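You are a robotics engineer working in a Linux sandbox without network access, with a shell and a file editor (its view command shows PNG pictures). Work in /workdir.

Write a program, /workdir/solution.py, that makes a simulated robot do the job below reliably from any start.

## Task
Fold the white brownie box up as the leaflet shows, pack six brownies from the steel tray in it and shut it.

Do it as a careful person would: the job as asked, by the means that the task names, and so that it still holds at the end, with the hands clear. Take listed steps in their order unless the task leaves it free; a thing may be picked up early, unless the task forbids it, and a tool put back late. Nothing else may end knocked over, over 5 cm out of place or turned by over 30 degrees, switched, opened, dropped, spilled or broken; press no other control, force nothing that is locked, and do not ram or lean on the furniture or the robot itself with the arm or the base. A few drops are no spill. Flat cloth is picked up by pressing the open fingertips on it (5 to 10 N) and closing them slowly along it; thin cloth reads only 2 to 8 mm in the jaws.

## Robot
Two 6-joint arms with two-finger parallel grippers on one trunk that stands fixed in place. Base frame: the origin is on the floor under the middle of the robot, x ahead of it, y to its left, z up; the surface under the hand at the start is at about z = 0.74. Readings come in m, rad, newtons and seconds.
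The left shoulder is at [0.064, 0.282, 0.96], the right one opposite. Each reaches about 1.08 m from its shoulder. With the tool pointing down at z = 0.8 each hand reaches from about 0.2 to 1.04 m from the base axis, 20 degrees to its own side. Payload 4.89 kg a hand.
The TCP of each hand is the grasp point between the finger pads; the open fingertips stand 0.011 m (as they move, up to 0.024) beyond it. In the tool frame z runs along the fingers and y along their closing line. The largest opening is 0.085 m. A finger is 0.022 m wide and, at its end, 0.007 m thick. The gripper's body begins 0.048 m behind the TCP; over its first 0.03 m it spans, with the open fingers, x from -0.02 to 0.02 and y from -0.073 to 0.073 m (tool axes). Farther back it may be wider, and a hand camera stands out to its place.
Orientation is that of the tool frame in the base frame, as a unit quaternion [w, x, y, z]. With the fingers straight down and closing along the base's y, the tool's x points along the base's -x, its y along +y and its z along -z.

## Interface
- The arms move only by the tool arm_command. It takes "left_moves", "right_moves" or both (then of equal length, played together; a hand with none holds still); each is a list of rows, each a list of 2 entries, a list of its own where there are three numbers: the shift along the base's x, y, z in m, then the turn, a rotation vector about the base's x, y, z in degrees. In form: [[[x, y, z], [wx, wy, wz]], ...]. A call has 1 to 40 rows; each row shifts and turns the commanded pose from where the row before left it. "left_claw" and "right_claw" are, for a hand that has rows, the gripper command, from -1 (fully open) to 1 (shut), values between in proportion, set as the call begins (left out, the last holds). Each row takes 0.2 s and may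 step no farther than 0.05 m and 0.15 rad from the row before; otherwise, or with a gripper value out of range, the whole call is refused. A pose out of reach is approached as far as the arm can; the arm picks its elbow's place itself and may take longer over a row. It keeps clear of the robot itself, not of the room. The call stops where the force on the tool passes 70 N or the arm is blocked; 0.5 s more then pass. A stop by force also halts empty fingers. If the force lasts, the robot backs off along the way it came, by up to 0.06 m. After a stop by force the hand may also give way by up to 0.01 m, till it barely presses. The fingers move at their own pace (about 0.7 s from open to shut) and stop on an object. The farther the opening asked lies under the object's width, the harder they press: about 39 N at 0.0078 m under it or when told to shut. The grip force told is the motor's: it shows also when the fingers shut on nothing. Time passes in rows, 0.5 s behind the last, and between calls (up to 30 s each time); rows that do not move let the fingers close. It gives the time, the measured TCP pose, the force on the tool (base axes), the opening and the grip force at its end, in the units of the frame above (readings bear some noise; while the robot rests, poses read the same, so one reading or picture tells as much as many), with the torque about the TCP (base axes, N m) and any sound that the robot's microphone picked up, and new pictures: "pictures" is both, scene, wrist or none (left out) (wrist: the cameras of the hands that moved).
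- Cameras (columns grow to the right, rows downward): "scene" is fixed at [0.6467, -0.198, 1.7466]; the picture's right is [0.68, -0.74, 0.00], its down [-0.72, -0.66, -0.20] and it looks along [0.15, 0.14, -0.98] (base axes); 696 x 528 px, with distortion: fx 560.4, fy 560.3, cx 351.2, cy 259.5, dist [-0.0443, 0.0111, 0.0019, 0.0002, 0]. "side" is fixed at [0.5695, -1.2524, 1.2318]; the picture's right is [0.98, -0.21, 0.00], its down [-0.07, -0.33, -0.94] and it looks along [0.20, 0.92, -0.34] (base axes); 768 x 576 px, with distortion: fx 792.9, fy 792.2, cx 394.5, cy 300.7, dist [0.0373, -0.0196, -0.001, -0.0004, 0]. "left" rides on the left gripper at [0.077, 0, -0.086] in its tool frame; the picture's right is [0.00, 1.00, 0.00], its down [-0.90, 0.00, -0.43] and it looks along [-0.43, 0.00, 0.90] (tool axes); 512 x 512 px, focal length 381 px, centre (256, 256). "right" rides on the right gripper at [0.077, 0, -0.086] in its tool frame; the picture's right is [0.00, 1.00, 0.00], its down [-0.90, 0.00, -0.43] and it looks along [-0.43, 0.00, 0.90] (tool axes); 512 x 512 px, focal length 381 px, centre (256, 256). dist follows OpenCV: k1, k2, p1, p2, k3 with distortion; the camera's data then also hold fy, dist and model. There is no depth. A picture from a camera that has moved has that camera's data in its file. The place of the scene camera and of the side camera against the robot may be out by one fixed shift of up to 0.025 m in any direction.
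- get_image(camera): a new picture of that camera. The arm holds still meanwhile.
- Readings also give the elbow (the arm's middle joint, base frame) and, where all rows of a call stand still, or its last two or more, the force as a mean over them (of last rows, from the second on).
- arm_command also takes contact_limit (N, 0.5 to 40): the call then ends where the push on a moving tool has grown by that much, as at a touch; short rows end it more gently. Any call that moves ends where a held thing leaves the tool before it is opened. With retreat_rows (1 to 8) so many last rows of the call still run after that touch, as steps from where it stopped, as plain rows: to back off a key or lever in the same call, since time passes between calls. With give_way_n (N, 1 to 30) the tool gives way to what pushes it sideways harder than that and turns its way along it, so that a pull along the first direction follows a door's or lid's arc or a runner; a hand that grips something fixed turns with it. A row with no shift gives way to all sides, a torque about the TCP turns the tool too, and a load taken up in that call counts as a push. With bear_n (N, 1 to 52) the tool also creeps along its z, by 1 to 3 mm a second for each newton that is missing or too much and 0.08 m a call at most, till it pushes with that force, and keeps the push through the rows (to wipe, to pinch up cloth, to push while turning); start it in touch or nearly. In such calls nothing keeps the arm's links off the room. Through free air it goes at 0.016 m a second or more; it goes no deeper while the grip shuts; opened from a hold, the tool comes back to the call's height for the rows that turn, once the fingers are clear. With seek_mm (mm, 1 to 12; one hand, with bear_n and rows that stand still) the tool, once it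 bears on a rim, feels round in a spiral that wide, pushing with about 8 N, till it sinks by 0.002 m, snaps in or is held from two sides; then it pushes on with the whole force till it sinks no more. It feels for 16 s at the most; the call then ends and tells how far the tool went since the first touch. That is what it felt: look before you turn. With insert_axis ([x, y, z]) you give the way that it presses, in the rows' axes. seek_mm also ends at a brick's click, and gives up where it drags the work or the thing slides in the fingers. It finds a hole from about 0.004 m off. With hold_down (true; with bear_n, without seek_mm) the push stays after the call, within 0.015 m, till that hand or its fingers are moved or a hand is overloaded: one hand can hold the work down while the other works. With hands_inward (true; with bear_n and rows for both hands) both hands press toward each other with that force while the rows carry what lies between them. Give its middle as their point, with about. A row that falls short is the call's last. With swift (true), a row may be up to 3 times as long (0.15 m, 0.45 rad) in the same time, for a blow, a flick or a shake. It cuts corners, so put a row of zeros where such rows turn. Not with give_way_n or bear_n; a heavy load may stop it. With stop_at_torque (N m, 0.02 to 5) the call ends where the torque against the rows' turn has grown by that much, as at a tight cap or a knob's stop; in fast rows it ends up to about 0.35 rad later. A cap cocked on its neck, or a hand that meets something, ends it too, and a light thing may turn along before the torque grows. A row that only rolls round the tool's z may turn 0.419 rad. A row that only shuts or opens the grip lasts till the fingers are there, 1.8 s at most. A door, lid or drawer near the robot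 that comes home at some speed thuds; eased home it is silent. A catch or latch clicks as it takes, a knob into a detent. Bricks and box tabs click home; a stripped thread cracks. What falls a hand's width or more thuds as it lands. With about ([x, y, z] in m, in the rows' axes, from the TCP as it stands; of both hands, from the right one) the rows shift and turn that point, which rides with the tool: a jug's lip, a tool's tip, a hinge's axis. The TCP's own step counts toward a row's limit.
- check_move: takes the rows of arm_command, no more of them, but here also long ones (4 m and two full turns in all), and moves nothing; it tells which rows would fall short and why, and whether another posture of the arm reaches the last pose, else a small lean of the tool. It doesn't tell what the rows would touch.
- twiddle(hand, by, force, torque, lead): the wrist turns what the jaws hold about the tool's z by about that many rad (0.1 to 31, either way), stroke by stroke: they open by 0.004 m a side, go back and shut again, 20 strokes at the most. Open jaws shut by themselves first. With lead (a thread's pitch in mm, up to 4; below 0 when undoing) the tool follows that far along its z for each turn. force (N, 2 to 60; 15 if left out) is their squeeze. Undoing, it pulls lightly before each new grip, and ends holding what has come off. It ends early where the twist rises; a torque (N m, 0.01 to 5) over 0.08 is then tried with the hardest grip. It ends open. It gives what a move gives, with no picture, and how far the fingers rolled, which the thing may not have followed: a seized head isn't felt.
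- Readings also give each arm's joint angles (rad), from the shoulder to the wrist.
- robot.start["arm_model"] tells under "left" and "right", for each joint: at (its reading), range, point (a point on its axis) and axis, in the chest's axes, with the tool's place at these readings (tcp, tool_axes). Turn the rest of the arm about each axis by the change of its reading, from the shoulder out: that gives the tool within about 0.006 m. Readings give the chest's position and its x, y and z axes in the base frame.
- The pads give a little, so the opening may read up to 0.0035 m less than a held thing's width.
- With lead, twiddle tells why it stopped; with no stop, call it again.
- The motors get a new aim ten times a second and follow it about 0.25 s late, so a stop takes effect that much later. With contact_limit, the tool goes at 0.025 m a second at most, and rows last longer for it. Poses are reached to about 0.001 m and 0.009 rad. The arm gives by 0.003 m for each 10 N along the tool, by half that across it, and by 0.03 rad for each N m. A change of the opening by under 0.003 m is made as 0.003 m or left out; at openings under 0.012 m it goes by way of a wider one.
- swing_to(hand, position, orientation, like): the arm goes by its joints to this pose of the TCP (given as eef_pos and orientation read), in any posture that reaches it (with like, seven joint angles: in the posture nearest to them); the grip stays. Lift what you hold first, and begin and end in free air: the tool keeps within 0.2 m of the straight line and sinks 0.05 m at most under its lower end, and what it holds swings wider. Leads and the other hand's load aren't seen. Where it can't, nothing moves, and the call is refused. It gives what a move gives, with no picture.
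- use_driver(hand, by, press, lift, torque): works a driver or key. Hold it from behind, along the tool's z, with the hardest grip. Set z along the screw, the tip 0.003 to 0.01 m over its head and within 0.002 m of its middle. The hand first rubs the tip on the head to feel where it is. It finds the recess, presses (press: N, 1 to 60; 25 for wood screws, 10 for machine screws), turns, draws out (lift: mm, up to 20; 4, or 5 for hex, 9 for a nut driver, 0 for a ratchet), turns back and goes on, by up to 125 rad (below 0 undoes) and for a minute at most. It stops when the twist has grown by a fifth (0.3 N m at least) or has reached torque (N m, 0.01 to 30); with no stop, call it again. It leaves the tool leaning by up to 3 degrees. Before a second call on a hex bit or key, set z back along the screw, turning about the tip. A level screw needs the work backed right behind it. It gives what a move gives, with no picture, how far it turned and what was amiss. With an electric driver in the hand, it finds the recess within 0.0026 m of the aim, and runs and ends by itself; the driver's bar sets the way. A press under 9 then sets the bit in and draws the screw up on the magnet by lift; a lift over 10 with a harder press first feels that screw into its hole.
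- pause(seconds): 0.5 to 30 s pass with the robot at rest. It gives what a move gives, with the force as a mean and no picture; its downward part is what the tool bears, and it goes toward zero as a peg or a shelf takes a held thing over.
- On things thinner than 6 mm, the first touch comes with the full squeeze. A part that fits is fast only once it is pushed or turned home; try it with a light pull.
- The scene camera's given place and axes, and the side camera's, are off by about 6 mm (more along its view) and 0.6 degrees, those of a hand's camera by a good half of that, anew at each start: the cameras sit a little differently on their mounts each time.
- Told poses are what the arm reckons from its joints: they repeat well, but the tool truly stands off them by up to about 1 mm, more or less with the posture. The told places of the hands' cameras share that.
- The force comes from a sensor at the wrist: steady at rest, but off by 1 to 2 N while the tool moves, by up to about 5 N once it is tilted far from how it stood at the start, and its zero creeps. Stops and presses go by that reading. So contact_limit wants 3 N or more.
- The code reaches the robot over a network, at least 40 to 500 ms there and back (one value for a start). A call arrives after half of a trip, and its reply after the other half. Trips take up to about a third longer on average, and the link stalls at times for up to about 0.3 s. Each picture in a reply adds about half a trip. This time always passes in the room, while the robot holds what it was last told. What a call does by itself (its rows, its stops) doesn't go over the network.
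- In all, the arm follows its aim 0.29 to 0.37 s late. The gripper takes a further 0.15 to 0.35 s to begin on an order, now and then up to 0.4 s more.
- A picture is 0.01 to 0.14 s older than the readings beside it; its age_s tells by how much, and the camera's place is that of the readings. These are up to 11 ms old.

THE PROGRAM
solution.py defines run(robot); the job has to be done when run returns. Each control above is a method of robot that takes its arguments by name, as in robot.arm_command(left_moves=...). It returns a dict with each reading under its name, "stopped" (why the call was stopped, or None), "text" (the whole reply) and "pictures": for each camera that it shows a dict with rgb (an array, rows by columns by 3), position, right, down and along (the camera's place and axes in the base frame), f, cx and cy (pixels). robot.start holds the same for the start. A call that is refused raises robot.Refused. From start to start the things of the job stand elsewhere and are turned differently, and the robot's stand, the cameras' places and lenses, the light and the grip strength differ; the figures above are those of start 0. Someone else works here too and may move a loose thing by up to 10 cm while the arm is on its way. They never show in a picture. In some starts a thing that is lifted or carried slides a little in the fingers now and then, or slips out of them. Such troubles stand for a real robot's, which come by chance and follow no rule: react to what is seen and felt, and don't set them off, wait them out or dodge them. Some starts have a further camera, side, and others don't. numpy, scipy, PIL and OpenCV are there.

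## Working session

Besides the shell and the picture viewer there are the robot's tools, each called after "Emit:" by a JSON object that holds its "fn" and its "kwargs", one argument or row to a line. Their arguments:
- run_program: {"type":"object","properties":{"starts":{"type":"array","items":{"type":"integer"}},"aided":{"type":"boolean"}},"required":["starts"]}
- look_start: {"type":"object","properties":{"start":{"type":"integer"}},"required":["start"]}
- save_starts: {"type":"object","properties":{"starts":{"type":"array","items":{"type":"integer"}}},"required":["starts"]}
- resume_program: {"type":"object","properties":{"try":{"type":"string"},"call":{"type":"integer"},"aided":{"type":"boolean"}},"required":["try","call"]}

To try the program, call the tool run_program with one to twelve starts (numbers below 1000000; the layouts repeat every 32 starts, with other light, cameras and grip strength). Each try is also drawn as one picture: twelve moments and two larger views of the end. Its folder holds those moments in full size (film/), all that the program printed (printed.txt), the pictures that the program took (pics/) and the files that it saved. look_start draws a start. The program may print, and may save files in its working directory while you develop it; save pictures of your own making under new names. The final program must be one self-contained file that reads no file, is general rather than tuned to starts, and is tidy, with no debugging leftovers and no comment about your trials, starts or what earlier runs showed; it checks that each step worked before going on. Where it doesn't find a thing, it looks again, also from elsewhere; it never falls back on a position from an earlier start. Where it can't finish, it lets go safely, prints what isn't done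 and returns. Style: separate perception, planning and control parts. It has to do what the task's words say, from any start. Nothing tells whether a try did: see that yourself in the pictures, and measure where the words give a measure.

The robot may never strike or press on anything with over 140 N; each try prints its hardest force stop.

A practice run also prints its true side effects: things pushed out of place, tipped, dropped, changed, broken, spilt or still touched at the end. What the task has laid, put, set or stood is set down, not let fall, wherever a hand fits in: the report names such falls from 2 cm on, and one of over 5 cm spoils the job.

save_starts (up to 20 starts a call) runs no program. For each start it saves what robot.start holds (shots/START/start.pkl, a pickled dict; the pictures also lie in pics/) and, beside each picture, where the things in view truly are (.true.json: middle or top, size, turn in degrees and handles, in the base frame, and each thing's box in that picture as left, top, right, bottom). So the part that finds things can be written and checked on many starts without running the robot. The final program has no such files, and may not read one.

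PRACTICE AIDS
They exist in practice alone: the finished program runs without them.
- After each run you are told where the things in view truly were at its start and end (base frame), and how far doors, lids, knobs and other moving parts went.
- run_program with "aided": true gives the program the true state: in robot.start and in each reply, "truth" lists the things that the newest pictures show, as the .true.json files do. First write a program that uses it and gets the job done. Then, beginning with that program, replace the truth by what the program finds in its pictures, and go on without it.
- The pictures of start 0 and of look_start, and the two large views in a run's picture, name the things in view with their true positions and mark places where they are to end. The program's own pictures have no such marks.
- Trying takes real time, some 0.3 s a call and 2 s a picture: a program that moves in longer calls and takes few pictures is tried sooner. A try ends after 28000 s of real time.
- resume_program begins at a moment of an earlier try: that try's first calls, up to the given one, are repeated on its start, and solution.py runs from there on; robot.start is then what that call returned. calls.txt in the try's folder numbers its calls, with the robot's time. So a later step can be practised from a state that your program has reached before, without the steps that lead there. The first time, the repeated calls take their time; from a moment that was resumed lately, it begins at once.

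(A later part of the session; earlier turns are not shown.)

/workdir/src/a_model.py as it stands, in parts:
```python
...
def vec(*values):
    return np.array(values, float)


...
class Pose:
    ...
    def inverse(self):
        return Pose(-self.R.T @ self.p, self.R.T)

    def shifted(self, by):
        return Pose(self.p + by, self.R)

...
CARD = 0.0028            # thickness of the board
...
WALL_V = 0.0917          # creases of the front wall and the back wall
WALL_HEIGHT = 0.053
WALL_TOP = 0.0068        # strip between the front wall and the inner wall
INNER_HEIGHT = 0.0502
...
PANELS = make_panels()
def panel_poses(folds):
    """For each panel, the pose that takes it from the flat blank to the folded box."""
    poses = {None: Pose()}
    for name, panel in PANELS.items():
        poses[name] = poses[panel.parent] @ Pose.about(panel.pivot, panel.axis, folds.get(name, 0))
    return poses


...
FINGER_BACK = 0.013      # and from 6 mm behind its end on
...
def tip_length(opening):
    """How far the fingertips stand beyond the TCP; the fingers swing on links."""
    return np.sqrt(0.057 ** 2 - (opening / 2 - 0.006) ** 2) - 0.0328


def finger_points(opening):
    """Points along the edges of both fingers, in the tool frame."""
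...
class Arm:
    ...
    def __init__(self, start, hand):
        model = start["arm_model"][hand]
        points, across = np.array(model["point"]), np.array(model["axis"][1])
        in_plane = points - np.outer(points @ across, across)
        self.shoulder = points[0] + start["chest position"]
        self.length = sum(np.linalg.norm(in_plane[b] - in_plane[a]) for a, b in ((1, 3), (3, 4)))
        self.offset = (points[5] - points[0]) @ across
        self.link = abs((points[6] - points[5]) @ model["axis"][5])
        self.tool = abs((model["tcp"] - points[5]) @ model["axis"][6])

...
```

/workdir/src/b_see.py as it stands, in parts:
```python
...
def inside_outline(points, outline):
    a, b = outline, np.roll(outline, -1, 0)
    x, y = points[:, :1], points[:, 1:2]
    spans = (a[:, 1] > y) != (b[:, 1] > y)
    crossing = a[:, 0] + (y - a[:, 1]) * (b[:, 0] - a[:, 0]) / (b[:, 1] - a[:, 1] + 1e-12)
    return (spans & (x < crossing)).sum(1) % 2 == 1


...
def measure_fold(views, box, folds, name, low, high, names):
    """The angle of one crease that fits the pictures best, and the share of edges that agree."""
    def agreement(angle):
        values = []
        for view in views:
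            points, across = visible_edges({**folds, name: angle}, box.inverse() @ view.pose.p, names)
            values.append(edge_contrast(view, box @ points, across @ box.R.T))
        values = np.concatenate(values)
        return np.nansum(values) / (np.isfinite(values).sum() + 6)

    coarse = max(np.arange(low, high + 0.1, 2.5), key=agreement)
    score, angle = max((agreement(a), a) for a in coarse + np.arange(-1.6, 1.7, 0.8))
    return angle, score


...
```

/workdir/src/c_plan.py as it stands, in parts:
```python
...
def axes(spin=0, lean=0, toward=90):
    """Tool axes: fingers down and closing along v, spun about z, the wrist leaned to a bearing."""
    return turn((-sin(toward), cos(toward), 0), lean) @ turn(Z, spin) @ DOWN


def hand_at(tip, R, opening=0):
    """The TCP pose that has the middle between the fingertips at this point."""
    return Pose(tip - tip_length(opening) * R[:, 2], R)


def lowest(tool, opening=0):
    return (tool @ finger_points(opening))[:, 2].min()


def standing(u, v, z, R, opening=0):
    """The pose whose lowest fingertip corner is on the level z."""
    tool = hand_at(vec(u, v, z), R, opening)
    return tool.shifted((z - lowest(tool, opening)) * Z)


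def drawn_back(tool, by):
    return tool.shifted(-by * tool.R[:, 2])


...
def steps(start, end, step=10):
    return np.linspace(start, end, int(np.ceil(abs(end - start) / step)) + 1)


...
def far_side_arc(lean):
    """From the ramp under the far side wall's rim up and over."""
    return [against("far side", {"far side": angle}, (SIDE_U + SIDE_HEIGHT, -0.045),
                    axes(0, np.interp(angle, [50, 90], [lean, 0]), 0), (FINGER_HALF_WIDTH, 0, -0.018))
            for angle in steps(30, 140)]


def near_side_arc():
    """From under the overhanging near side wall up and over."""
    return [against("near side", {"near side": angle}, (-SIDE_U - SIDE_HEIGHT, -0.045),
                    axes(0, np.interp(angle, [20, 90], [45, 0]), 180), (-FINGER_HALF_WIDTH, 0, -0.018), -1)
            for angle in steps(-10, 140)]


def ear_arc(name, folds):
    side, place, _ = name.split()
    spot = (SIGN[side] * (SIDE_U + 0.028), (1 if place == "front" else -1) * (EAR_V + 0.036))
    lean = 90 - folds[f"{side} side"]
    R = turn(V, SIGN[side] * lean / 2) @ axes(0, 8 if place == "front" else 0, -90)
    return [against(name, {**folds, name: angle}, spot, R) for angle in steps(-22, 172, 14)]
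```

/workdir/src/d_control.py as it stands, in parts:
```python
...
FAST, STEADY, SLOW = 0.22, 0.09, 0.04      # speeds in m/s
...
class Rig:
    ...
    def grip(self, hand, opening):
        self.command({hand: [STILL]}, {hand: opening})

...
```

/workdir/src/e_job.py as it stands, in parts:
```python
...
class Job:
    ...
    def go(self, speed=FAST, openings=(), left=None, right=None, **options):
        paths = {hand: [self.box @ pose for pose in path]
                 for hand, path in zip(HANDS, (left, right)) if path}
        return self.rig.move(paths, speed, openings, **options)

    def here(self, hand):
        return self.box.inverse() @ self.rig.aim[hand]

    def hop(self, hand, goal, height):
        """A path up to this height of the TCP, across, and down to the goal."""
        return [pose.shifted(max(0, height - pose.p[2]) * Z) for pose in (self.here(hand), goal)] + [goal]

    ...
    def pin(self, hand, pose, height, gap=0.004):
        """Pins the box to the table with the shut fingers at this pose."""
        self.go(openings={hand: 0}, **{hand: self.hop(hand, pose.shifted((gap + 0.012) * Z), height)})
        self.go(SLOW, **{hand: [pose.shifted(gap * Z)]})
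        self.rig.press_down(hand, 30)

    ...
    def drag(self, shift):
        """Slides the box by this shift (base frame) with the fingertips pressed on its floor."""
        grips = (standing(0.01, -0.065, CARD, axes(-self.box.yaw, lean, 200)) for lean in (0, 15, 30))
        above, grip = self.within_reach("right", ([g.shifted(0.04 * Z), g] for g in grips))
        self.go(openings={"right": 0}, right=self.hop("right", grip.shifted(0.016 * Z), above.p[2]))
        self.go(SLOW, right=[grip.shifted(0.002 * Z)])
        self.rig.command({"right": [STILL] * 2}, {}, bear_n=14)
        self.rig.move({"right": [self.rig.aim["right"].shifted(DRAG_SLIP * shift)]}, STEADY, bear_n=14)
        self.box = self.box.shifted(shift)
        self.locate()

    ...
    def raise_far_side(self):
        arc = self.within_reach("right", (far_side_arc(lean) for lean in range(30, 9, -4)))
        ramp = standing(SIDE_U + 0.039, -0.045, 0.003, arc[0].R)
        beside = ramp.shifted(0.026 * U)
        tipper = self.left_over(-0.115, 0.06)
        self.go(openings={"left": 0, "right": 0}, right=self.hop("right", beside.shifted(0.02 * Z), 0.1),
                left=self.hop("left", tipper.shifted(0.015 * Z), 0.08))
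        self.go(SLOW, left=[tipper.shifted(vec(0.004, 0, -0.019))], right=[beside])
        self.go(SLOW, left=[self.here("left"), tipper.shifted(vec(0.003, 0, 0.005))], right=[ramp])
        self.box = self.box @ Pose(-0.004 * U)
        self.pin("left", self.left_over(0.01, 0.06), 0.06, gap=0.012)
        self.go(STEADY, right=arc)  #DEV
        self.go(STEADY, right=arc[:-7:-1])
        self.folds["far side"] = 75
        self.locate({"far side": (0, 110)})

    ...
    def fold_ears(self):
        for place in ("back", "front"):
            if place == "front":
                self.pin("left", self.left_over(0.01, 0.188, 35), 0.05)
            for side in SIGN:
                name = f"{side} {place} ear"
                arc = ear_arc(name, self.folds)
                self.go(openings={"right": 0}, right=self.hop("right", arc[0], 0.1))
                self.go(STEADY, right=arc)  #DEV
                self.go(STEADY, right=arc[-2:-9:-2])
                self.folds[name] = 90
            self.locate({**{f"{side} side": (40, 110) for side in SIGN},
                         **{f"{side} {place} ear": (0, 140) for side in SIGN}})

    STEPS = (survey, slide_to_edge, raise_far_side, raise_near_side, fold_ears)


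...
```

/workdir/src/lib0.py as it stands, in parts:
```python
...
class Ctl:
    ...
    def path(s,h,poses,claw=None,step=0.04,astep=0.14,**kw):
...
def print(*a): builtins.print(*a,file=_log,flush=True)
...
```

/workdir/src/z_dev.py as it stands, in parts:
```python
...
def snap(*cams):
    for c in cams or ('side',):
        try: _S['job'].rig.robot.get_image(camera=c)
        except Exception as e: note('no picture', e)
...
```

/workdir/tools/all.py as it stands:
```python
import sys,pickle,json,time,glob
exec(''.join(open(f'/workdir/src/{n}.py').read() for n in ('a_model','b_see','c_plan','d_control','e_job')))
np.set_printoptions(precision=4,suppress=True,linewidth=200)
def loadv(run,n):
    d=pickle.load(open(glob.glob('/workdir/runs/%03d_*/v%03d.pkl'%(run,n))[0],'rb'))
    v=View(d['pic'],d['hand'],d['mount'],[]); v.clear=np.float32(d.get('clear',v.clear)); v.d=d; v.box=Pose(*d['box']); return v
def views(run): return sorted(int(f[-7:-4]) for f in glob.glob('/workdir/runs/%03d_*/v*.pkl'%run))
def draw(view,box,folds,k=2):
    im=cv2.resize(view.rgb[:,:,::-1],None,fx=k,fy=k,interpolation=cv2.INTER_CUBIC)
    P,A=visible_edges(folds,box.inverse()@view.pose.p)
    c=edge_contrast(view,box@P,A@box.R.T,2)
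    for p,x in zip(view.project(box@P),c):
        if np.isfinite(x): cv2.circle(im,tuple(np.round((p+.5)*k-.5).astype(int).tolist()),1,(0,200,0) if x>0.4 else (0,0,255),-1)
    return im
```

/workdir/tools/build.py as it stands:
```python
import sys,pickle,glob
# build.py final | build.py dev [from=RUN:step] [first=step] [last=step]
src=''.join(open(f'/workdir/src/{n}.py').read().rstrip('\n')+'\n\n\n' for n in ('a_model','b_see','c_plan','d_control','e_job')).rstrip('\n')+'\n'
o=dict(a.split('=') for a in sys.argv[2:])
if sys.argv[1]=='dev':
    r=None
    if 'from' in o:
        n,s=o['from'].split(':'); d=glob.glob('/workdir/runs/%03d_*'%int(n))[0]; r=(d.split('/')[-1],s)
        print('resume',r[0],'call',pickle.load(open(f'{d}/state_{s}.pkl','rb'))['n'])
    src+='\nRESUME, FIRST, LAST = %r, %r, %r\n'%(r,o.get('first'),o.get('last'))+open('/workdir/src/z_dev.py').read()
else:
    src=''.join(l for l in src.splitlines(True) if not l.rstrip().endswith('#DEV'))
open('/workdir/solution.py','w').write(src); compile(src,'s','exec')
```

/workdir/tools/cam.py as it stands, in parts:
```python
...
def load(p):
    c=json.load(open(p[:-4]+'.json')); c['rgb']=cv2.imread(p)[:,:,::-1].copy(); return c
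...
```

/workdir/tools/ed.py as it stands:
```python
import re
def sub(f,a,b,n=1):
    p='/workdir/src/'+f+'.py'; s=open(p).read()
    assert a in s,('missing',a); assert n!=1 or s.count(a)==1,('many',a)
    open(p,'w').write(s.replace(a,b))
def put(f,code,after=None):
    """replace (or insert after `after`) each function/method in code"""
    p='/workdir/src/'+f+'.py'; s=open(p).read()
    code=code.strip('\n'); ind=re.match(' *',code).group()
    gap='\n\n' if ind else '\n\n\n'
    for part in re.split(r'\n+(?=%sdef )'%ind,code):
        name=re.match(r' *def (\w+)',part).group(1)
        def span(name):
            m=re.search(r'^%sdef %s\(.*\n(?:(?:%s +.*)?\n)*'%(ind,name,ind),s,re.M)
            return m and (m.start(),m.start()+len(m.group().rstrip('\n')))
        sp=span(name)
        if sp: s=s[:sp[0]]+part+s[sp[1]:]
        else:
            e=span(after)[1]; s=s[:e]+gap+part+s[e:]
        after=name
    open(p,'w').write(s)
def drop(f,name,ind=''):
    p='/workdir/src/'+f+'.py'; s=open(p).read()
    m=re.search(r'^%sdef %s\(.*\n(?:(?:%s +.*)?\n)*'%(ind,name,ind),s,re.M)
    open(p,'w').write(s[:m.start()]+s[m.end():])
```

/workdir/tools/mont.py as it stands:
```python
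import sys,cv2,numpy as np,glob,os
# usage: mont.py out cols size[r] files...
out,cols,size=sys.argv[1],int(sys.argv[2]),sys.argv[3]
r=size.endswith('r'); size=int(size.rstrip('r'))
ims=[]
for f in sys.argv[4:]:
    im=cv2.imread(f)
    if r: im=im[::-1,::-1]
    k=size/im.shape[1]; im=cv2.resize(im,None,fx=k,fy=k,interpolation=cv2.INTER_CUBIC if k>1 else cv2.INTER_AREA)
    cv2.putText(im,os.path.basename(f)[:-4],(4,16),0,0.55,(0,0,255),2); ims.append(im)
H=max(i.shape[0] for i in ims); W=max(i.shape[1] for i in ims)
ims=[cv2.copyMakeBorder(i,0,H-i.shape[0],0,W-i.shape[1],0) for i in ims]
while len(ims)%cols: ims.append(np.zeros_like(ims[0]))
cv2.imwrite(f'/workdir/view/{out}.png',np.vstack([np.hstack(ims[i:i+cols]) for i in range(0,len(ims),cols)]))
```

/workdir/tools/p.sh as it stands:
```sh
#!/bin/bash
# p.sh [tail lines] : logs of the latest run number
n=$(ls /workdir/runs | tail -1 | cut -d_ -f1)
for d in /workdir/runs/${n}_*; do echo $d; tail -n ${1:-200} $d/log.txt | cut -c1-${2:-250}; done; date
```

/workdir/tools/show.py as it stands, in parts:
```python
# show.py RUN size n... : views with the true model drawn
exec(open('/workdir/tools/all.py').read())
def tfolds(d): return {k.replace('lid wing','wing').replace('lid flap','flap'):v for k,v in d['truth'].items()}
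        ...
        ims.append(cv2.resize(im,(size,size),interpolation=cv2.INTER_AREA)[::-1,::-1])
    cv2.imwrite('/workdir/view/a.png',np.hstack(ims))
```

Emit:
{"fn": "resume_program", "kwargs": {
  "try": "015_start19",
  "call": 40,
  "aided": true
}}

```text
start 19: the program ran to its end; ended at 157 s after 39 calls; force stops 0; side effects: brownie box inner is still touched; picture: runs/016_start19/film.png
truly, at the start (base frame, m): white brownie box middle [0.846, -0.151, 0.741], turned 146.0 degrees; brownie middle [0.712, 0.121, 0.753], turned -87.0 degrees; white brownie box inside top [0.845, -0.152, 0.743], turned 146.0 degrees; brownie middle [0.709, 0.181, 0.753], turned -90.0 degrees; brownie middle [0.844, 0.188, 0.753], turned -87.0 degrees; brownie middle [0.776, 0.185, 0.753], turned -84.0 degrees; brownie middle [0.78, 0.125, 0.753], turned -90.0 degrees; brownie middle [0.848, 0.128, 0.753], turned -84.0 degrees; white brownie box right lid wing middle [0.629, -0.288, 0.741], turned to 0.0 degrees (shut 90.0, open 0.0); white brownie box right back ear middle [0.687, -0.185, 0.741], turned to 0.0 degrees (shut 90.0, open 0.0); white brownie box lid middle [0.717, -0.342, 0.741], turned to 0.0 degrees (shut 90.0, open 0.0); white brownie box lid flap middle [0.656, -0.432, 0.741], turned to 0.0 degrees (shut 90.0, open 0.0); steel tray middle [0.778, 0.155, 0.745], turned -87.0 degrees; white brownie box back wall middle [0.78, -0.249, 0.741], turned to -0.0 degrees (shut 90.0, open 0.0); white brownie box right side middle [0.752, -0.087, 0.741], turned to 0.0 degrees (shut 90.0, open 0.0); white brownie box left lid wing middle [0.8, -0.403, 0.741], turned to 0.0 degrees (shut 90.0, open 0.0)
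truly, at the end (base frame, m): white brownie box middle [0.633, -0.15, 0.742], turned -179.0 degrees; brownie middle [0.712, 0.121, 0.753], turned -87.0 degrees; white brownie box inside top [0.633, -0.152, 0.743], turned -179.0 degrees; brownie middle [0.709, 0.181, 0.753], turned -90.0 degrees; brownie middle [0.844, 0.188, 0.753], turned -87.0 degrees; brownie middle [0.776, 0.185, 0.753], turned -84.0 degrees; brownie middle [0.78, 0.125, 0.753], turned -90.0 degrees; brownie middle [0.848, 0.128, 0.753], turned -84.0 degrees; white brownie box inner wall middle [0.631, 0.027, 0.741], turned to 0.1 degrees (shut 90.0, open 0.0); white brownie box wall top middle [0.632, -0.002, 0.741], turned to -0.1 degrees (shut 90.0, open 0.0); white brownie box front wall middle [0.632, -0.032, 0.742], turned to -0.0 degrees (shut 90.0, open 0.0); white brownie box left front ear middle [0.716, -0.06, 0.781], turned to 88.8 degrees (shut 90.0, open 0.0); white brownie box right front ear middle [0.558, -0.062, 0.779], turned to 87.7 degrees (shut 90.0, open 0.0); steel tray middle [0.778, 0.155, 0.745], turned -87.0 degrees; white brownie box left side middle [0.738, -0.149, 0.761], turned to 46.8 degrees (shut 90.0, open 0.0); white brownie box right side middle [0.534, -0.151, 0.765], turned to 59.7 degrees (shut 90.0, open 0.0)
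truly, parts that move: white brownie box right lid wing turns from 90 (shut) to 0 (open) degrees: 0 at the start, 0 to 0 on the way, -0 at the end; white brownie box right back ear turns from 90 (shut) to 0 (open) degrees: 0 at the start, -1.3 to 164.4 on the way, 83.5 at the end; white brownie box lid turns from 90 (shut) to 0 (open) degrees: 0 at the start, 0 to 0 on the way, -0 at the end; white brownie box lid flap turns from 90 (shut) to 0 (open) degrees: 0 at the start, 0 to 0 on the way, 0 at the end; white brownie box back wall turns from 90 (shut) to 0 (open) degrees: -0 at the start, -0 to -0 on the way, 0 at the end; white brownie box right side turns from 90 (shut) to 0 (open) degrees: 0 at the start, 0 to 135.4 on the way, 59.7 at the end; white brownie box left lid wing turns from 90 (shut) to 0 (open) degrees: 0 at the start, 0 to 0 on the way, 0 at the end; white brownie box left back ear turns from 90 (shut) to 0 (open) degrees: 0 at the start, 0 to 164.5 on the way, 83.7 at the end
```

```bash
cd /workdir; tools/p.sh | grep -v survey
```

```text
/workdir/runs/016_start19
== raise_far_side after call 40 real 98
#41 79s raise_far_side L(-117 71 41.7) F(0 -2 -1) w0.0 R(163 -45 49.1) F(1 1 0) w0.0 B(-1 0 0 y0 t0)
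#42 81s raise_far_side L(-114 73 8.3) F(-0 -3 -0) w0.0 R(164 -45 28.8) F(0 0 0) w0.0 B(-4 0 17 y0 t19)
#43 83s raise_far_side L(-115 71 31.6) F(-0 -2 -2) w0.0 R(138 -45 29.4) F(0 1 -1) w0.0 B(-12 1 7 y2 t10)
#44 85s pin L(7 72 51.6) F(-0 -2 -1) w0.0 B(-10 1 7 y2 t10)
#45 86s pin L(7 71 38.5) F(0 -2 -1) w0.0
#46 88s pin L(6 70 24.1) F(-4 -2 20) w0.0 B(-12 1 1 y0 t0) fs=22
#47 89s pin L(6 71 23.8) F(-6 -0 30) w0.0 B(-12 1 0 y0 t0)
#48 92s raise_far_side R(68 -44 56.1) F(4 0 3) w0.0 fs=121
#49 94s raise_far_side R(97 -45 56.5) F(1 0 1) w0.0 fs=78
#50 96s locate R(98 -46 94.9) F(0 0 0) w0.0 fs=61
#51 98s locate R(-27 -80 299.6) F(-0 0 0) w85.2
   match 0.83 [ 0.6318 -0.1514] 0.2 err [-0.2 -1.4]
   fold far side 63 (0.88)
== raise_near_side after call 52 real 139
#53 102s raise_near_side R(-179 -45 -9.5) F(-0 1 1) w0.0 B(0 1 0 y0 t0)
#54 106s raise_near_side R(-70 -45 53.0) F(-7 1 3) w0.0 B(1 0 0 y1 t0) ns=135
#55 108s raise_near_side R(-99 -45 59.1) F(-0 0 0) w0.0 ns=88
#56 109s locate R(-99 -45 94.7) F(-0 0 0) w0.0 ns=70
#57 111s locate R(-26 -80 300.5) F(-0 0 -0) w84.8
   match 0.96 [ 0.6349 -0.1518] 0.4 err [ 1.9 -0.8]
   fold near side 68 (0.83)
== fold_ears after call 58 real 164
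#59 115s fold_ears R(-132 -114 38.6) F(0 0 1) w0.0 B(-2 1 0 y1 t0)
#60 118s fold_ears R(-85 -55 57.4) F(0 -0 1) w0.0 nbe=164 ns=61
#61 120s fold_ears R(-74 -114 62.2) F(-0 1 1) w0.0 nbe=84
#62 123s fold_ears R(134 -114 34.9) F(0 0 1) w0.0
#63 126s fold_ears R(89 -55 57.5) F(0 -0 0) w0.0 fbe=164 fs=52
#64 128s fold_ears R(78 -115 63.0) F(0 1 0) w0.0 fbe=84
#65 129s locate R(78 -115 95.1) F(0 1 0) w0.0 B(-1 1 0 y1 t0)
#66 131s locate R(-26 -80 301.0) F(0 0 -0) w85.2
   match 0.93 [ 0.6338 -0.1522] 0.7 err [-0.2 -1.2]
   fold near side 61 (0.77)
   fold far side 45 (0.68)
   fold near back ear 86 (0.78)
   fold far back ear 86 (0.75)
#68 134s pin L(6 202 26.5) F(-0 -2 -1) w0.0 B(-1 2 1 y0 t0)
#69 134s pin L(7 202 30.6) F(-0 -2 -2) w0.0
#70 136s pin L(7 202 23.4) F(-8 -2 30) w0.0
#71 140s fold_ears R(-136 110 33.3) F(-0 1 0) w0.0
#72 144s fold_ears R(-90 52 57.4) F(1 1 1) w0.0 nfe=171
#73 146s fold_ears R(-82 115 62.6) F(0 0 1) w0.0 nfe=88
#74 148s fold_ears R(146 107 30.8) F(1 0 -0) w0.0
#75 152s fold_ears R(103 52 54.9) F(-1 1 1) w0.0 fs=44 ffe=172
#76 154s fold_ears R(94 115 64.0) F(1 0 -0) w0.0 fs=47 ffe=89
#77 155s locate R(94 115 94.4) F(0 0 -0) w0.0
#78 157s locate R(-27 -79 300.5) F(0 0 0) w85.2
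   match 0.89 [ 0.6335 -0.1514] 0.7 err [ 0.5 -1.4]
   fold near side 60 (0.77)
   fold far side 46 (0.88)
   fold near front ear 87 (0.62)
   fold far front ear 88 (0.68)
== end after call 79
real 245 {'nlw': 0, 'nbe': 84, 'lid': 0, 'lf': 0, 'bw': 0, 'ns': 60, 'flw': 0, 'fbe': 84, 'fs': 47, 'fw': 0, 'nfe': 88, 'wt': 0, 'iw': 0, 'ffe': 89}
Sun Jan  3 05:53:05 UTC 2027
```

```bash
cd /workdir; python3 - <<'E'
exec(open('tools/ed.py').read())
put('c_plan','''
def against(name, folds, spot, R, by=(0, 0, 0), floor=0.003, opening=0):
    """The pose in which the fingers touch a panel's outside at about this spot of it.

    "by" is the part of the fingers that does so, in the tool's axes from the tip.
    """
    panel = panel_poses(folds)[name]
    tool = hand_at(panel @ vec(*spot, 0) - R @ by, R, opening)
    points = finger_points(opening)
    points = panel.inverse() @ tool @ points[points[:, 1] * by[1] >= 0]
    depth = points[inside_outline(points, PANELS[name].outline), 2].max()
    tool = tool.shifted(-depth * panel.R[:, 2])
    return drawn_back(tool, max(0, floor - lowest(tool, opening)) / -R[2, 2])
''')
put('c_plan','''
def front_wall_arc(edge_u, lean):
    """From under the inner wall's overhanging corner till the front wall stands."""
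    end = WALL_V + WALL_HEIGHT + WALL_TOP + INNER_HEIGHT
    return [against("inner wall", {"front wall": angle},
                    (np.interp(angle, [20, 90], [edge_u - 0.026, -0.02]), end),
                    axes(0, np.interp(angle, [20, 80], [42, lean])), (0, -FINGER_BACK, -0.018), -1)
            for angle in steps(-5, 90, 9)]

def roll_over_arc(lean):
    """The finger nearer the box folds the inner wall over and down; the other stays outside."""
    spot = (-0.02, WALL_V + WALL_HEIGHT + WALL_TOP + 0.036)
    return [against("inner wall", {"front wall": 91, "wall top": angle / 2, "inner wall": angle / 2},
                    spot, axes(0, lean), (0, -STRADDLE / 2 - 0.003, 0), opening=STRADDLE)
            for angle in steps(30, 150, 12)]
''',after='ear_arc')
sub('c_plan','DRAG_SLIP','STRADDLE = 0.05          # opening of the fingers round the front wall\nDRAG_SLIP')
sub('c_plan','steps(-22, 172, 14)','steps(-22, 140, 14)')
sub('c_plan','steps(30, 140)','steps(30, 146)')
sub('c_plan','steps(-10, 140)','steps(-10, 146)')
sub('e_job','SIDE_U + 0.039','SIDE_U + 0.043')
sub('e_job','ramp.shifted(0.026 * U)','ramp.shifted(0.022 * U)')
sub('e_job','vec(0.004, 0, -0.019)','vec(0.006, 0, -0.015)')
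sub('e_job','vec(0.003, 0, 0.005)','vec(0.008, 0, 0.005)')
put('e_job','''
    def lock_front_wall(self):
        self.go(openings={"right": 0}, right=self.hop("right", standing(0.005, -0.05, 0.02, axes(0, 25, -90)), 0.1))
        self.pin("right", standing(0.005, -0.05, CARD, axes(0, 25, -90)), 0)
        edge_u = self.table_edge - (self.box @ (0.2 * V))[0]
        lean = 0
        arc, roll = front_wall_arc(edge_u, lean), roll_over_arc(lean)
        self.go(left=self.hop("left", arc[0].shifted(0.025 * V + 0.03 * Z), 0.05))
        self.go(SLOW, left=[arc[0].shifted(0.025 * V)])
        self.go(STEADY, left=arc[:6]); snap()
        self.go(STEADY, left=arc[6:]); snap()
        self.go(SLOW, {"left": STRADDLE}, left=roll[:1])
        for k in range(1, len(roll), 2):
            self.go(SLOW, left=roll[k:k + 2]); snap()
        pinch = hand_at(vec(-0.02, WALL_V - WALL_TOP / 2, 0.02), axes(0, lean), STRADDLE)
        self.go(SLOW, left=[pinch])
        for opening in (0.03, 0.018, 0.009):
            self.rig.grip("left", opening)
        snap("side", "left")
        self.rig.grip("left", 0.04)
        self.go(STEADY, left=[pinch.shifted(0.06 * Z)])
''',after='fold_ears')
sub('e_job','raise_near_side, fold_ears)','raise_near_side, fold_ears, lock_front_wall)')
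exec(open('tools/all.py').read())
for n,a in (('arc',front_wall_arc(-0.04,0)),('roll',roll_over_arc(0))):
    print(n,[tuple(np.round(1000*(p@vec(0,0,tip_length(0)))).astype(int).tolist()) for p in a])
E
python3 tools/build.py dev from=15:raise_far_side
```

```text
arc [(-66, 198, -35), (-66, 199, -18), (-66, 197, 0), (-65, 193, 16), (-60, 189, 31), (-54, 182, 45), (-48, 174, 58), (-43, 163, 70), (-37, 151, 79), (-31, 138, 87), (-26, 123, 92), (-20, 106, 93)]
roll [(-20, 104, 92), (-20, 95, 87), (-20, 88, 81), (-20, 83, 74), (-20, 79, 66), (-20, 78, 57), (-20, 78, 50), (-20, 79, 42), (-20, 82, 35), (-20, 86, 29), (-20, 91, 24)]
resume 015_start19 call 40
```

Emit:
{"fn": "resume_program", "kwargs": {
  "try": "015_start19",
  "call": 40,
  "aided": true
}}

```text
start 19: the program ran to its end; ended at 212 s after 69 calls; force stops 0; side effects: brownie box is still touched; brownie box inner is still touched; picture: runs/017_start19/film.png
truly, at the start (base frame, m): white brownie box middle [0.846, -0.151, 0.741], turned 146.0 degrees; brownie middle [0.712, 0.121, 0.753], turned -87.0 degrees; white brownie box inside top [0.845, -0.152, 0.743], turned 146.0 degrees; brownie middle [0.709, 0.181, 0.753], turned -90.0 degrees; brownie middle [0.844, 0.188, 0.753], turned -87.0 degrees; brownie middle [0.776, 0.185, 0.753], turned -84.0 degrees; brownie middle [0.78, 0.125, 0.753], turned -90.0 degrees; brownie middle [0.848, 0.128, 0.753], turned -84.0 degrees; white brownie box right lid wing middle [0.629, -0.288, 0.741], turned to 0.0 degrees (shut 90.0, open 0.0); white brownie box right back ear middle [0.687, -0.185, 0.741], turned to 0.0 degrees (shut 90.0, open 0.0); white brownie box lid middle [0.717, -0.342, 0.741], turned to 0.0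 degrees (shut 90.0, open 0.0); white brownie box lid flap middle [0.656, -0.432, 0.741], turned to 0.0 degrees (shut 90.0, open 0.0); steel tray middle [0.778, 0.155, 0.745], turned -87.0 degrees; white brownie box back wall middle [0.78, -0.249, 0.741], turned to -0.0 degrees (shut 90.0, open 0.0); white brownie box right side middle [0.752, -0.087, 0.741], turned to 0.0 degrees (shut 90.0, open 0.0); white brownie box left lid wing middle [0.8, -0.403, 0.741], turned to 0.0 degrees (shut 90.0, open 0.0)
truly, at the end (base frame, m): white brownie box middle [0.641, -0.151, 0.741], turned -179.0 degrees; brownie middle [0.712, 0.121, 0.753], turned -87.0 degrees; white brownie box inside top [0.641, -0.152, 0.743], turned -179.0 degrees; brownie middle [0.709, 0.181, 0.753], turned -90.0 degrees; brownie middle [0.844, 0.188, 0.753], turned -87.0 degrees; brownie middle [0.776, 0.185, 0.753], turned -84.0 degrees; brownie middle [0.78, 0.125, 0.753], turned -90.0 degrees; brownie middle [0.848, 0.128, 0.753], turned -84.0 degrees; white brownie box inner wall middle [0.64, -0.082, 0.815], turned to 18.2 degrees (shut 90.0, open 0.0); white brownie box wall top middle [0.639, -0.059, 0.797], turned to 38.9 degrees (shut 90.0, open 0.0); white brownie box back wall middle [0.643, -0.269, 0.741], turned to 0.0 degrees (shut 90.0, open 0.0); white brownie box front wall middle [0.639, -0.058, 0.768], turned to 87.4 degrees (shut 90.0, open 0.0); white brownie box left back ear middle [0.713, -0.25, 0.775], turned to 65.9 degrees (shut 90.0, open 0.0); white brownie box right front ear middle [0.573, -0.067, 0.775], turned to 97.4 degrees (shut 90.0, open 0.0); white brownie box right back ear middle [0.574, -0.252, 0.775], turned to 66.7 degrees (shut 90.0, open 0.0);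 white brownie box left side middle [0.736, -0.149, 0.767], turned to 70.7 degrees (shut 90.0, open 0.0)
truly, parts that move: white brownie box right lid wing turns from 90 (shut) to 0 (open) degrees: 0 at the start, 0 to 0 on the way, -0 at the end; white brownie box right back ear turns from 90 (shut) to 0 (open) degrees: 0 at the start, -7.3 to 133.2 on the way, 66.7 at the end; white brownie box lid turns from 90 (shut) to 0 (open) degrees: 0 at the start, 0 to 0 on the way, 0 at the end; white brownie box lid flap turns from 90 (shut) to 0 (open) degrees: 0 at the start, 0 to 0 on the way, 0 at the end; white brownie box back wall turns from 90 (shut) to 0 (open) degrees: -0 at the start, -0 to 0.2 on the way, 0 at the end; white brownie box right side turns from 90 (shut) to 0 (open) degrees: 0 at the start, 0 to 139 on the way, 63.6 at the end; white brownie box left lid wing turns from 90 (shut) to 0 (open) degrees: 0 at the start, 0 to 0 on the way, 0 at the end; white brownie box left side turns from 90 (shut) to 0 (open) degrees: 0.1 at the start, 0.1 to 134.2 on the way, 70.7 at the end
```

```bash
cd /workdir; tools/p.sh | grep -v locate
```

```text
/workdir/runs/017_start19
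== raise_far_side after call 40 real 0
#41 79s raise_far_side L(-118 72 41.6) F(0 -2 -1) w0.0 R(163 -45 48.6) F(1 0 0) w0.0 B(-1 0 0 y0 t0)
#42 81s raise_far_side L(-112 71 11.9) F(-1 -3 -0) w0.0 R(163 -44 29.3) F(0 0 -0) w0.0 B(-3 0 14 y0 t16)
#43 83s raise_far_side L(-110 72 32.2) F(-0 -2 -2) w0.0 R(142 -45 29.7) F(1 0 -0) w0.0 B(-8 1 8 y1 t10)
#44 84s pin L(7 72 50.7) F(-0 -2 -1) w0.0 B(-6 1 7 y1 t9)
#45 86s pin L(7 72 39.1) F(0 -3 -1) w0.0
#46 87s pin L(7 71 24.0) F(-4 -2 20) w0.0 B(-7 0 1 y0 t0) fs=21
#47 89s pin L(7 71 23.8) F(-6 -0 30) w0.0 B(-7 0 0 y0 t0)
#48 92s raise_far_side R(65 -44 53.1) F(5 1 2) w0.0 B(-8 0 0 y0 t0) fs=134
#49 94s raise_far_side R(92 -45 57.8) F(1 0 0) w0.0 fs=89
   match 0.82 [ 0.6364 -0.1521] -0.1 err [ 0.4 -1.1]
   fold far side 71 (0.87)
== raise_near_side after call 52 real 46
#53 102s raise_near_side R(-179 -45 -12.9) F(-0 0 0) w0.0 B(1 1 0 y0 t0)
#54 106s raise_near_side R(-66 -45 50.9) F(-10 -1 6) w0.0 B(3 1 0 y1 t0) nbe=-7 ns=139 nfe=-7
#55 108s raise_near_side R(-95 -46 59.3) F(-1 1 0) w0.0 nbe=-1 ns=92 nfe=-1
   match 0.96 [ 0.6405 -0.1529] 0.6 err [ 1.5 -1.9]
   fold near side 69 (0.82)
== fold_ears after call 58 real 72
#59 115s fold_ears R(-130 -114 38.6) F(0 0 1) w0.0 B(-2 2 0 y0 t0)
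#60 118s fold_ears R(-67 -71 64.1) F(0 -0 1) w0.0 nbe=133
#61 120s fold_ears R(-91 -128 54.9) F(-0 1 0) w0.0 nbe=67
#62 122s fold_ears R(130 -114 40.9) F(0 0 1) w0.0
#63 126s fold_ears R(65 -72 63.4) F(0 -0 0) w0.0 fbe=132
#64 128s fold_ears R(90 -129 54.9) F(-0 0 0) w0.0 fbe=66 fs=64
   match 0.90 [ 0.6395 -0.1528] 0.8 err [ 0.5 -1.8]
   fold near side 66 (0.64)
   fold far side 62 (0.60)
   fold near back ear 68 (0.65)
   fold far back ear 67 (0.79)
#68 133s pin L(6 202 26.2) F(-0 -2 -1) w0.0 B(0 2 1 y0 t0)
#69 134s pin L(7 201 30.7) F(-1 -2 -1) w0.0
#70 136s pin L(7 201 23.7) F(-7 -2 29) w0.0
#71 139s fold_ears R(-131 111 36.2) F(0 1 0) w0.0
#72 143s fold_ears R(-69 69 65.5) F(-0 2 0) w0.0 ns=69 fw=-2 nfe=138
#73 145s fold_ears R(-96 128 53.3) F(1 0 0) w0.0 ns=64 nfe=69
#74 147s fold_ears R(135 110 34.3) F(1 0 0) w0.0
#75 151s fold_ears R(73 69 66.0) F(0 1 0) w0.0 ffe=140
#76 153s fold_ears R(98 128 52.6) F(-0 0 0) w0.0 fs=61 ffe=70
   match 0.84 [ 0.6392 -0.1526] 0.8 err [ 0.2 -1.6]
   fold near side 63 (0.78)
   fold far side 63 (0.89)
   fold near front ear 68 (0.59)
   fold far front ear 70 (0.59)
== lock_front_wall after call 79 real 149
#80 161s lock_front_wall R(5 -59 44.5) F(0 1 -0) w0.0
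#81 163s pin R(5 -61 43.5) F(1 1 0) w0.0
#82 164s pin R(5 -60 32.0) F(0 1 0) w0.0
#83 166s pin R(4 -60 24.6) F(-10 -1 30) w0.0 B(0 2 0 y0 t0) fw=-0
#84 167s lock_front_wall L(-63 238 -0.2) F(0 -3 -2) w0.0
#85 169s lock_front_wall L(-63 241 -16.9) F(-0 -3 -1) w0.0
#86 171s lock_front_wall L(-53 194 66.4) F(-0 -0 -2) w0.0 B(1 2 0 y0 t0) fw=30 wt=9 iw=8
#88 175s lock_front_wall L(-19 105 117.2) F(-1 2 1) w0.0 fw=85 nfe=87 wt=7 iw=6
#90 176s lock_front_wall L(-20 104 115.7) F(-0 2 0) w50.1 fw=98 nfe=107
#91 178s lock_front_wall L(-20 88 106.2) F(1 2 4) w50.4 fw=100 nfe=116 wt=19 iw=14
#93 180s lock_front_wall L(-20 78 91.1) F(0 0 6) w52.0 fw=103 nfe=127 wt=32 ffe=127
#95 182s lock_front_wall L(-20 77 73.4) F(1 -0 6) w53.6 fw=102 wt=41 iw=10
#97 183s lock_front_wall L(-20 81 61.8) F(0 -3 10) w56.0 fw=95 nfe=124 wt=52 iw=13 ffe=125
#99 185s lock_front_wall L(-20 87 53.9) F(-2 -8 17) w58.0 fw=86 nfe=122 wt=61 iw=22 ffe=123
#101 186s lock_front_wall L(-20 84 50.0) F(-3 -11 21) w59.2 B(2 2 0 y0 t0) fw=88 nfe=128 iw=24 ffe=129
#102 191s lock_front_wall L(-20 84 48.0) F(-2 -9 18) w58.8 nfe=129 iw=28 ffe=131
#103 197s lock_front_wall L(-20 85 46.9) F(-1 -7 16) w58.8 fw=86 iw=30
#104 203s lock_front_wall L(-19 85 46.1) F(-1 -6 15) w58.4 ffe=133
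#107 209s lock_front_wall L(-19 84 51.0) F(-2 -2 11) w48.4 fw=83 nfe=124 ffe=127
#108 211s lock_front_wall L(-21 89 93.3) F(1 2 2) w42.4 fw=85 nfe=94 wt=39 iw=18 ffe=96 stopped in row 4 (left hand): the held thing left the tool; the commanded pose is now the measured one
#109 212s lock_front_wall L(-20 88 101.2) F(-0 2 1) w40.8 fs=71 fw=87 nfe=97
== end after call 109
real 248 {'nlw': 0, 'nbe': 67, 'lid': 0, 'lf': 0, 'bw': 0, 'ns': 64, 'flw': 0, 'fbe': 66, 'fs': 71, 'fw': 87, 'nfe': 97, 'wt': 39, 'iw': 18, 'ffe': 96}
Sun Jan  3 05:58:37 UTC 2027
```

```bash
cd /workdir; cat > tools/crop.py <<'E'
# crop.py cols size halfwidth(m) u,v,z [indices] : side pictures of the latest run, cropped round a point of the box
import sys,glob,json,pickle,cv2,numpy as np,os
d=os.environ.get('D') and glob.glob('/workdir/runs/'+os.environ['D']+'*')[0] or sorted(glob.glob('/workdir/runs/*'))[-1]
cam=os.environ.get('CAM','side')
st=pickle.load(open(sorted(glob.glob(d+'/state_*.pkl'),key=os.path.getmtime)[-1],'rb')); _,p,R=st['job']['box']
P=p+R@np.array([float(x) for x in sys.argv[4].split(',')]); cols,size,hw=int(sys.argv[1]),int(sys.argv[2]),float(sys.argv[3])
fs=sorted(glob.glob(d+'/pics/*_%s.png'%cam)); print(len(fs),'pictures')
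if len(sys.argv)>5: fs=[fs[int(i)] for i in sys.argv[5:]]
ims=[]
for f in fs:
    c=json.load(open(f[:-4]+'.json')); M=np.array([c['right'],c['down'],c['along']]); l=M@(P-c['position']); F=c.get('f') or c['fx']
    x,y=F*l[0]/l[2]+c['cx'],F*l[1]/l[2]+c['cy']; k=size/(2*hw*F/l[2])
    im=cv2.warpAffine(cv2.imread(f),np.array([[k,0,size/2-k*x],[0,k,size*0.4-k*y]]),(size,int(size*.8)),flags=cv2.INTER_CUBIC)
    cv2.putText(im,os.path.basename(f)[:3],(4,16),0,0.55,(0,0,255),2); ims.append(im)
while len(ims)%cols: ims.append(np.zeros_like(ims[0]))
cv2.imwrite('/workdir/view/a.png',np.vstack([np.hstack(ims[i:i+cols]) for i in range(0,len(ims),cols)]))
E
python3 tools/crop.py 3 460 0.14 0,0.07,0.05 -8 -7 -6 -5 -3 -1; python3 tools/mont.py b 1 600r runs/017_start19/pics/*left.png
```

```text
8 pictures
```

View /workdir/view/a.png

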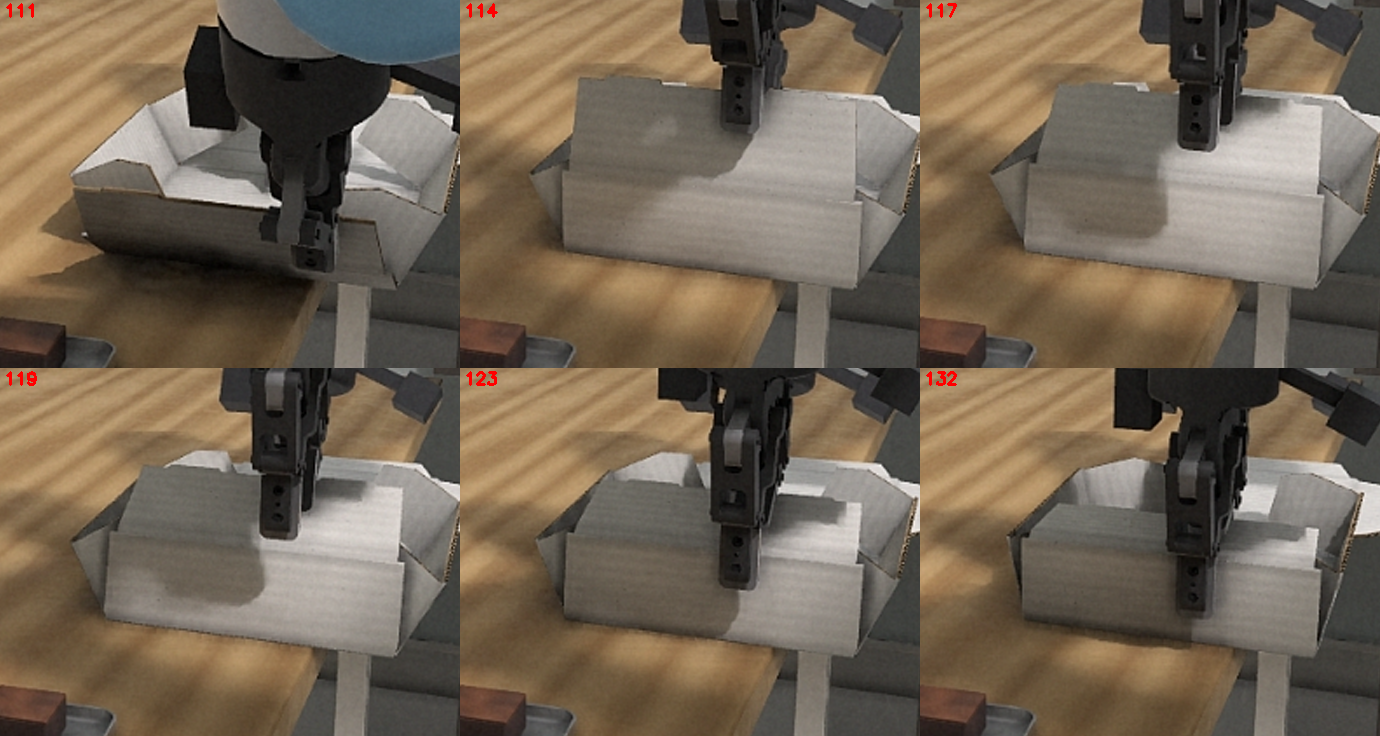

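View /workdir/view/b.png

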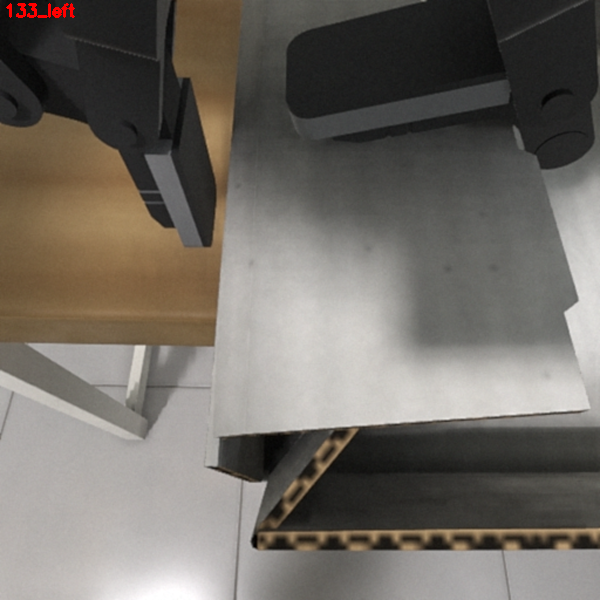

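```bash
cd /workdir; python3 - <<'E'
exec(open('tools/ed.py').read())
put('c_plan','''
def rolled(wall, over):
    return {"front wall": wall, "wall top": 0.6 * over, "inner wall": 0.4 * over}

def fork(name, folds, spot, inward):
    """The pose with the fingers on both faces of a panel, their tips at this spot of it."""
    panel = panel_poses(folds)[name]
    R = np.column_stack([np.cross(-Z, inward), -Z, inward])
    return panel @ hand_at(vec(*spot, CARD / 2), R, FORK)

def top_crease_twist(wall):
    """With the inner wall between the fingers, bends it against the front wall."""
    spot = (-0.02, WALL_V + WALL_HEIGHT + WALL_TOP + 0.022)
    return [fork("inner wall", rolled(wall + part * (12 - wall), part * 98), spot, -V)
            for part in np.linspace(0, 1, 11)]

def roll_over_arc(lean):
    """The finger nearer the box folds the inner wall over and down; the other stays outside."""
    spot = (-0.02, WALL_V + WALL_HEIGHT + WALL_TOP + 0.034)
    return [against("inner wall", rolled(np.interp(over, [30, 72, 100, 130], [30, 70, 80, 90]), over),
                    spot, axes(0, lean), (0, -STRADDLE / 2 - 0.003, 0), opening=STRADDLE)
            for over in steps(30, 150, 10)]
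''',after='front_wall_arc')
sub('c_plan','DRAG_SLIP','FORK = 0.0055           # and round a single panel, which they turn without squeezing\nDRAG_SLIP')
sub('c_plan','steps(-22, 140, 14)','steps(-22, 108, 14)')
sub('e_job','self.folds[name] = 90','self.folds[name] = 52')
put('e_job','''
    def raise_front_wall(self):
        self.go(openings={"right": 0}, right=self.hop("right", standing(0.005, -0.05, 0.02, axes(0, 30, -90)), 0.1))
        self.pin("right", standing(0.005, -0.06, CARD, axes(0, 30, -90)), 0)
        edge_u = self.table_edge - (self.box @ (0.2 * V))[0]
        arc = front_wall_arc(edge_u, 20)
        self.go(left=self.hop("left", arc[0].shifted(0.025 * V + 0.03 * Z), 0.05))
        self.go(SLOW, left=[arc[0].shifted(0.025 * V)])
        self.go(STEADY, left=arc[:6])
        self.go(STEADY, left=arc[6:9])
        self.go(STEADY, left=arc[9:]); snap()
        self.go(STEADY, left=arc[:4:-1]); snap()

    def crease_top(self):
        twist = top_crease_twist(42)
        self.go(STEADY, left=[drawn_back(self.here("left"), 0.03), drawn_back(twist[0], 0.045)])
        self.go(STEADY, {"left": 0.04}, left=[drawn_back(twist[0], 0.04)] * 2)
        self.go(STEADY, left=twist[:1]); snap("side", "left")
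        self.rig.grip("left", FORK)
        self.go(STEADY, left=twist[:6])
        self.go(STEADY, left=twist[6:]); snap("side", "left")
        rest = fork("inner wall", rolled(40, 46), (-0.02, 0.1735), -V)
        self.go(STEADY, left=[rest])
        self.rig.grip("left", STRADDLE)
        self.go(STEADY, left=[rest.shifted(0.04 * Z)])

    def lock_front_wall(self):
        lean = 0
        roll = roll_over_arc(lean)
        self.go(STEADY, left=self.hop("left", roll[0], 0.125))
        for k in range(1, len(roll), 2):
            self.go(SLOW, left=roll[k:k + 2]); snap("left")
        pinch = hand_at(vec(-0.02, WALL_V - WALL_TOP / 2, 0.02), axes(0, lean), STRADDLE)
        self.go(SLOW, left=[pinch])
        for opening in (0.03, 0.018, 0.009):
            self.rig.grip("left", opening)
        snap("side", "left")
        self.rig.grip("left", 0.04)
        self.go(STEADY, left=[pinch.shifted(0.06 * Z)])
''',after='fold_ears')
sub('e_job','fold_ears, lock_front_wall)','fold_ears, raise_front_wall, crease_top, lock_front_wall)')
E
python3 tools/build.py dev from=17:fold_ears
```

```text
resume 017_start19 call 58
```

Emit:
{"fn": "resume_program", "kwargs": {
  "try": "017_start19",
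  "call": 58,
  "aided": true
}}

```text
start 19: the program ran to its end; ended at 238 s after 73 calls; force stops 0; side effects: brownie box is still touched; brownie box inner is still touched; picture: runs/018_start19/film.png
truly, at the start (base frame, m): white brownie box middle [0.846, -0.151, 0.741], turned 146.0 degrees; brownie middle [0.712, 0.121, 0.753], turned -87.0 degrees; white brownie box inside top [0.845, -0.152, 0.743], turned 146.0 degrees; brownie middle [0.709, 0.181, 0.753], turned -90.0 degrees; brownie middle [0.844, 0.188, 0.753], turned -87.0 degrees; brownie middle [0.776, 0.185, 0.753], turned -84.0 degrees; brownie middle [0.78, 0.125, 0.753], turned -90.0 degrees; brownie middle [0.848, 0.128, 0.753], turned -84.0 degrees; white brownie box right lid wing middle [0.629, -0.288, 0.741], turned to 0.0 degrees (shut 90.0, open 0.0); white brownie box right back ear middle [0.687, -0.185, 0.741], turned to 0.0 degrees (shut 90.0, open 0.0); white brownie box lid middle [0.717, -0.342, 0.741], turned to 0.0 degrees (shut 90.0, open 0.0); white brownie box lid flap middle [0.656, -0.432, 0.741], turned to 0.0 degrees (shut 90.0, open 0.0); steel tray middle [0.778, 0.155, 0.745], turned -87.0 degrees; white brownie box back wall middle [0.78, -0.249, 0.741], turned to -0.0 degrees (shut 90.0, open 0.0); white brownie box right side middle [0.752, -0.087, 0.741], turned to 0.0 degrees (shut 90.0, open 0.0); white brownie box left lid wing middle [0.8, -0.403, 0.741], turned to 0.0 degrees (shut 90.0, open 0.0)
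truly, at the end (base frame, m): white brownie box middle [0.641, -0.151, 0.741], turned -179.0 degrees; brownie middle [0.712, 0.121, 0.753], turned -87.0 degrees; white brownie box inside top [0.641, -0.153, 0.743], turned -179.0 degrees; brownie middle [0.709, 0.181, 0.753], turned -90.0 degrees; brownie middle [0.844, 0.188, 0.753], turned -87.0 degrees; brownie middle [0.776, 0.185, 0.753], turned -84.0 degrees; brownie middle [0.78, 0.125, 0.753], turned -90.0 degrees; brownie middle [0.848, 0.128, 0.753], turned -84.0 degrees; white brownie box inner wall middle [0.64, -0.074, 0.814], turned to 64.7 degrees (shut 90.0, open 0.0); white brownie box back wall middle [0.644, -0.269, 0.741], turned to 0.0 degrees (shut 90.0, open 0.0); white brownie box wall top middle [0.639, -0.051, 0.797], turned to 4.6 degrees (shut 90.0, open 0.0); white brownie box front wall middle [0.639, -0.055, 0.768], turned to 81.2 degrees (shut 90.0, open 0.0); white brownie box left back ear middle [0.718, -0.256, 0.774], turned to 50.3 degrees (shut 90.0, open 0.0); white brownie box right front ear middle [0.572, -0.062, 0.776], turned to 86.3 degrees (shut 90.0, open 0.0); white brownie box right back ear middle [0.571, -0.259, 0.774], turned to 51.0 degrees (shut 90.0, open 0.0); white brownie box left front ear middle [0.707, -0.059, 0.776], turned to 86.2 degrees (shut 90.0, open 0.0)
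truly, parts that move: white brownie box right lid wing turns from 90 (shut) to 0 (open) degrees: 0 at the start, 0 to 0 on the way, -0 at the end; white brownie box right back ear turns from 90 (shut) to 0 (open) degrees: 0 at the start, -7.3 to 104.2 on the way, 51 at the end; white brownie box lid turns from 90 (shut) to 0 (open) degrees: 0 at the start, 0 to 0 on the way, 0 at the end; white brownie box lid flap turns from 90 (shut) to 0 (open) degrees: 0 at the start, 0 to 0 on the way, 0 at the end; white brownie box back wall turns from 90 (shut) to 0 (open) degrees: -0 at the start, -0 to 0.2 on the way, 0 at the end; white brownie box right side turns from 90 (shut) to 0 (open) degrees: 0 at the start, 0 to 139 on the way, 60.6 at the end; white brownie box left lid wing turns from 90 (shut) to 0 (open) degrees: 0 at the start, 0 to 0 on the way, 0 at the end; white brownie box left side turns from 90 (shut) to 0 (open) degrees: 0.1 at the start, 0.1 to 134.2 on the way, 59.2 at the end
```

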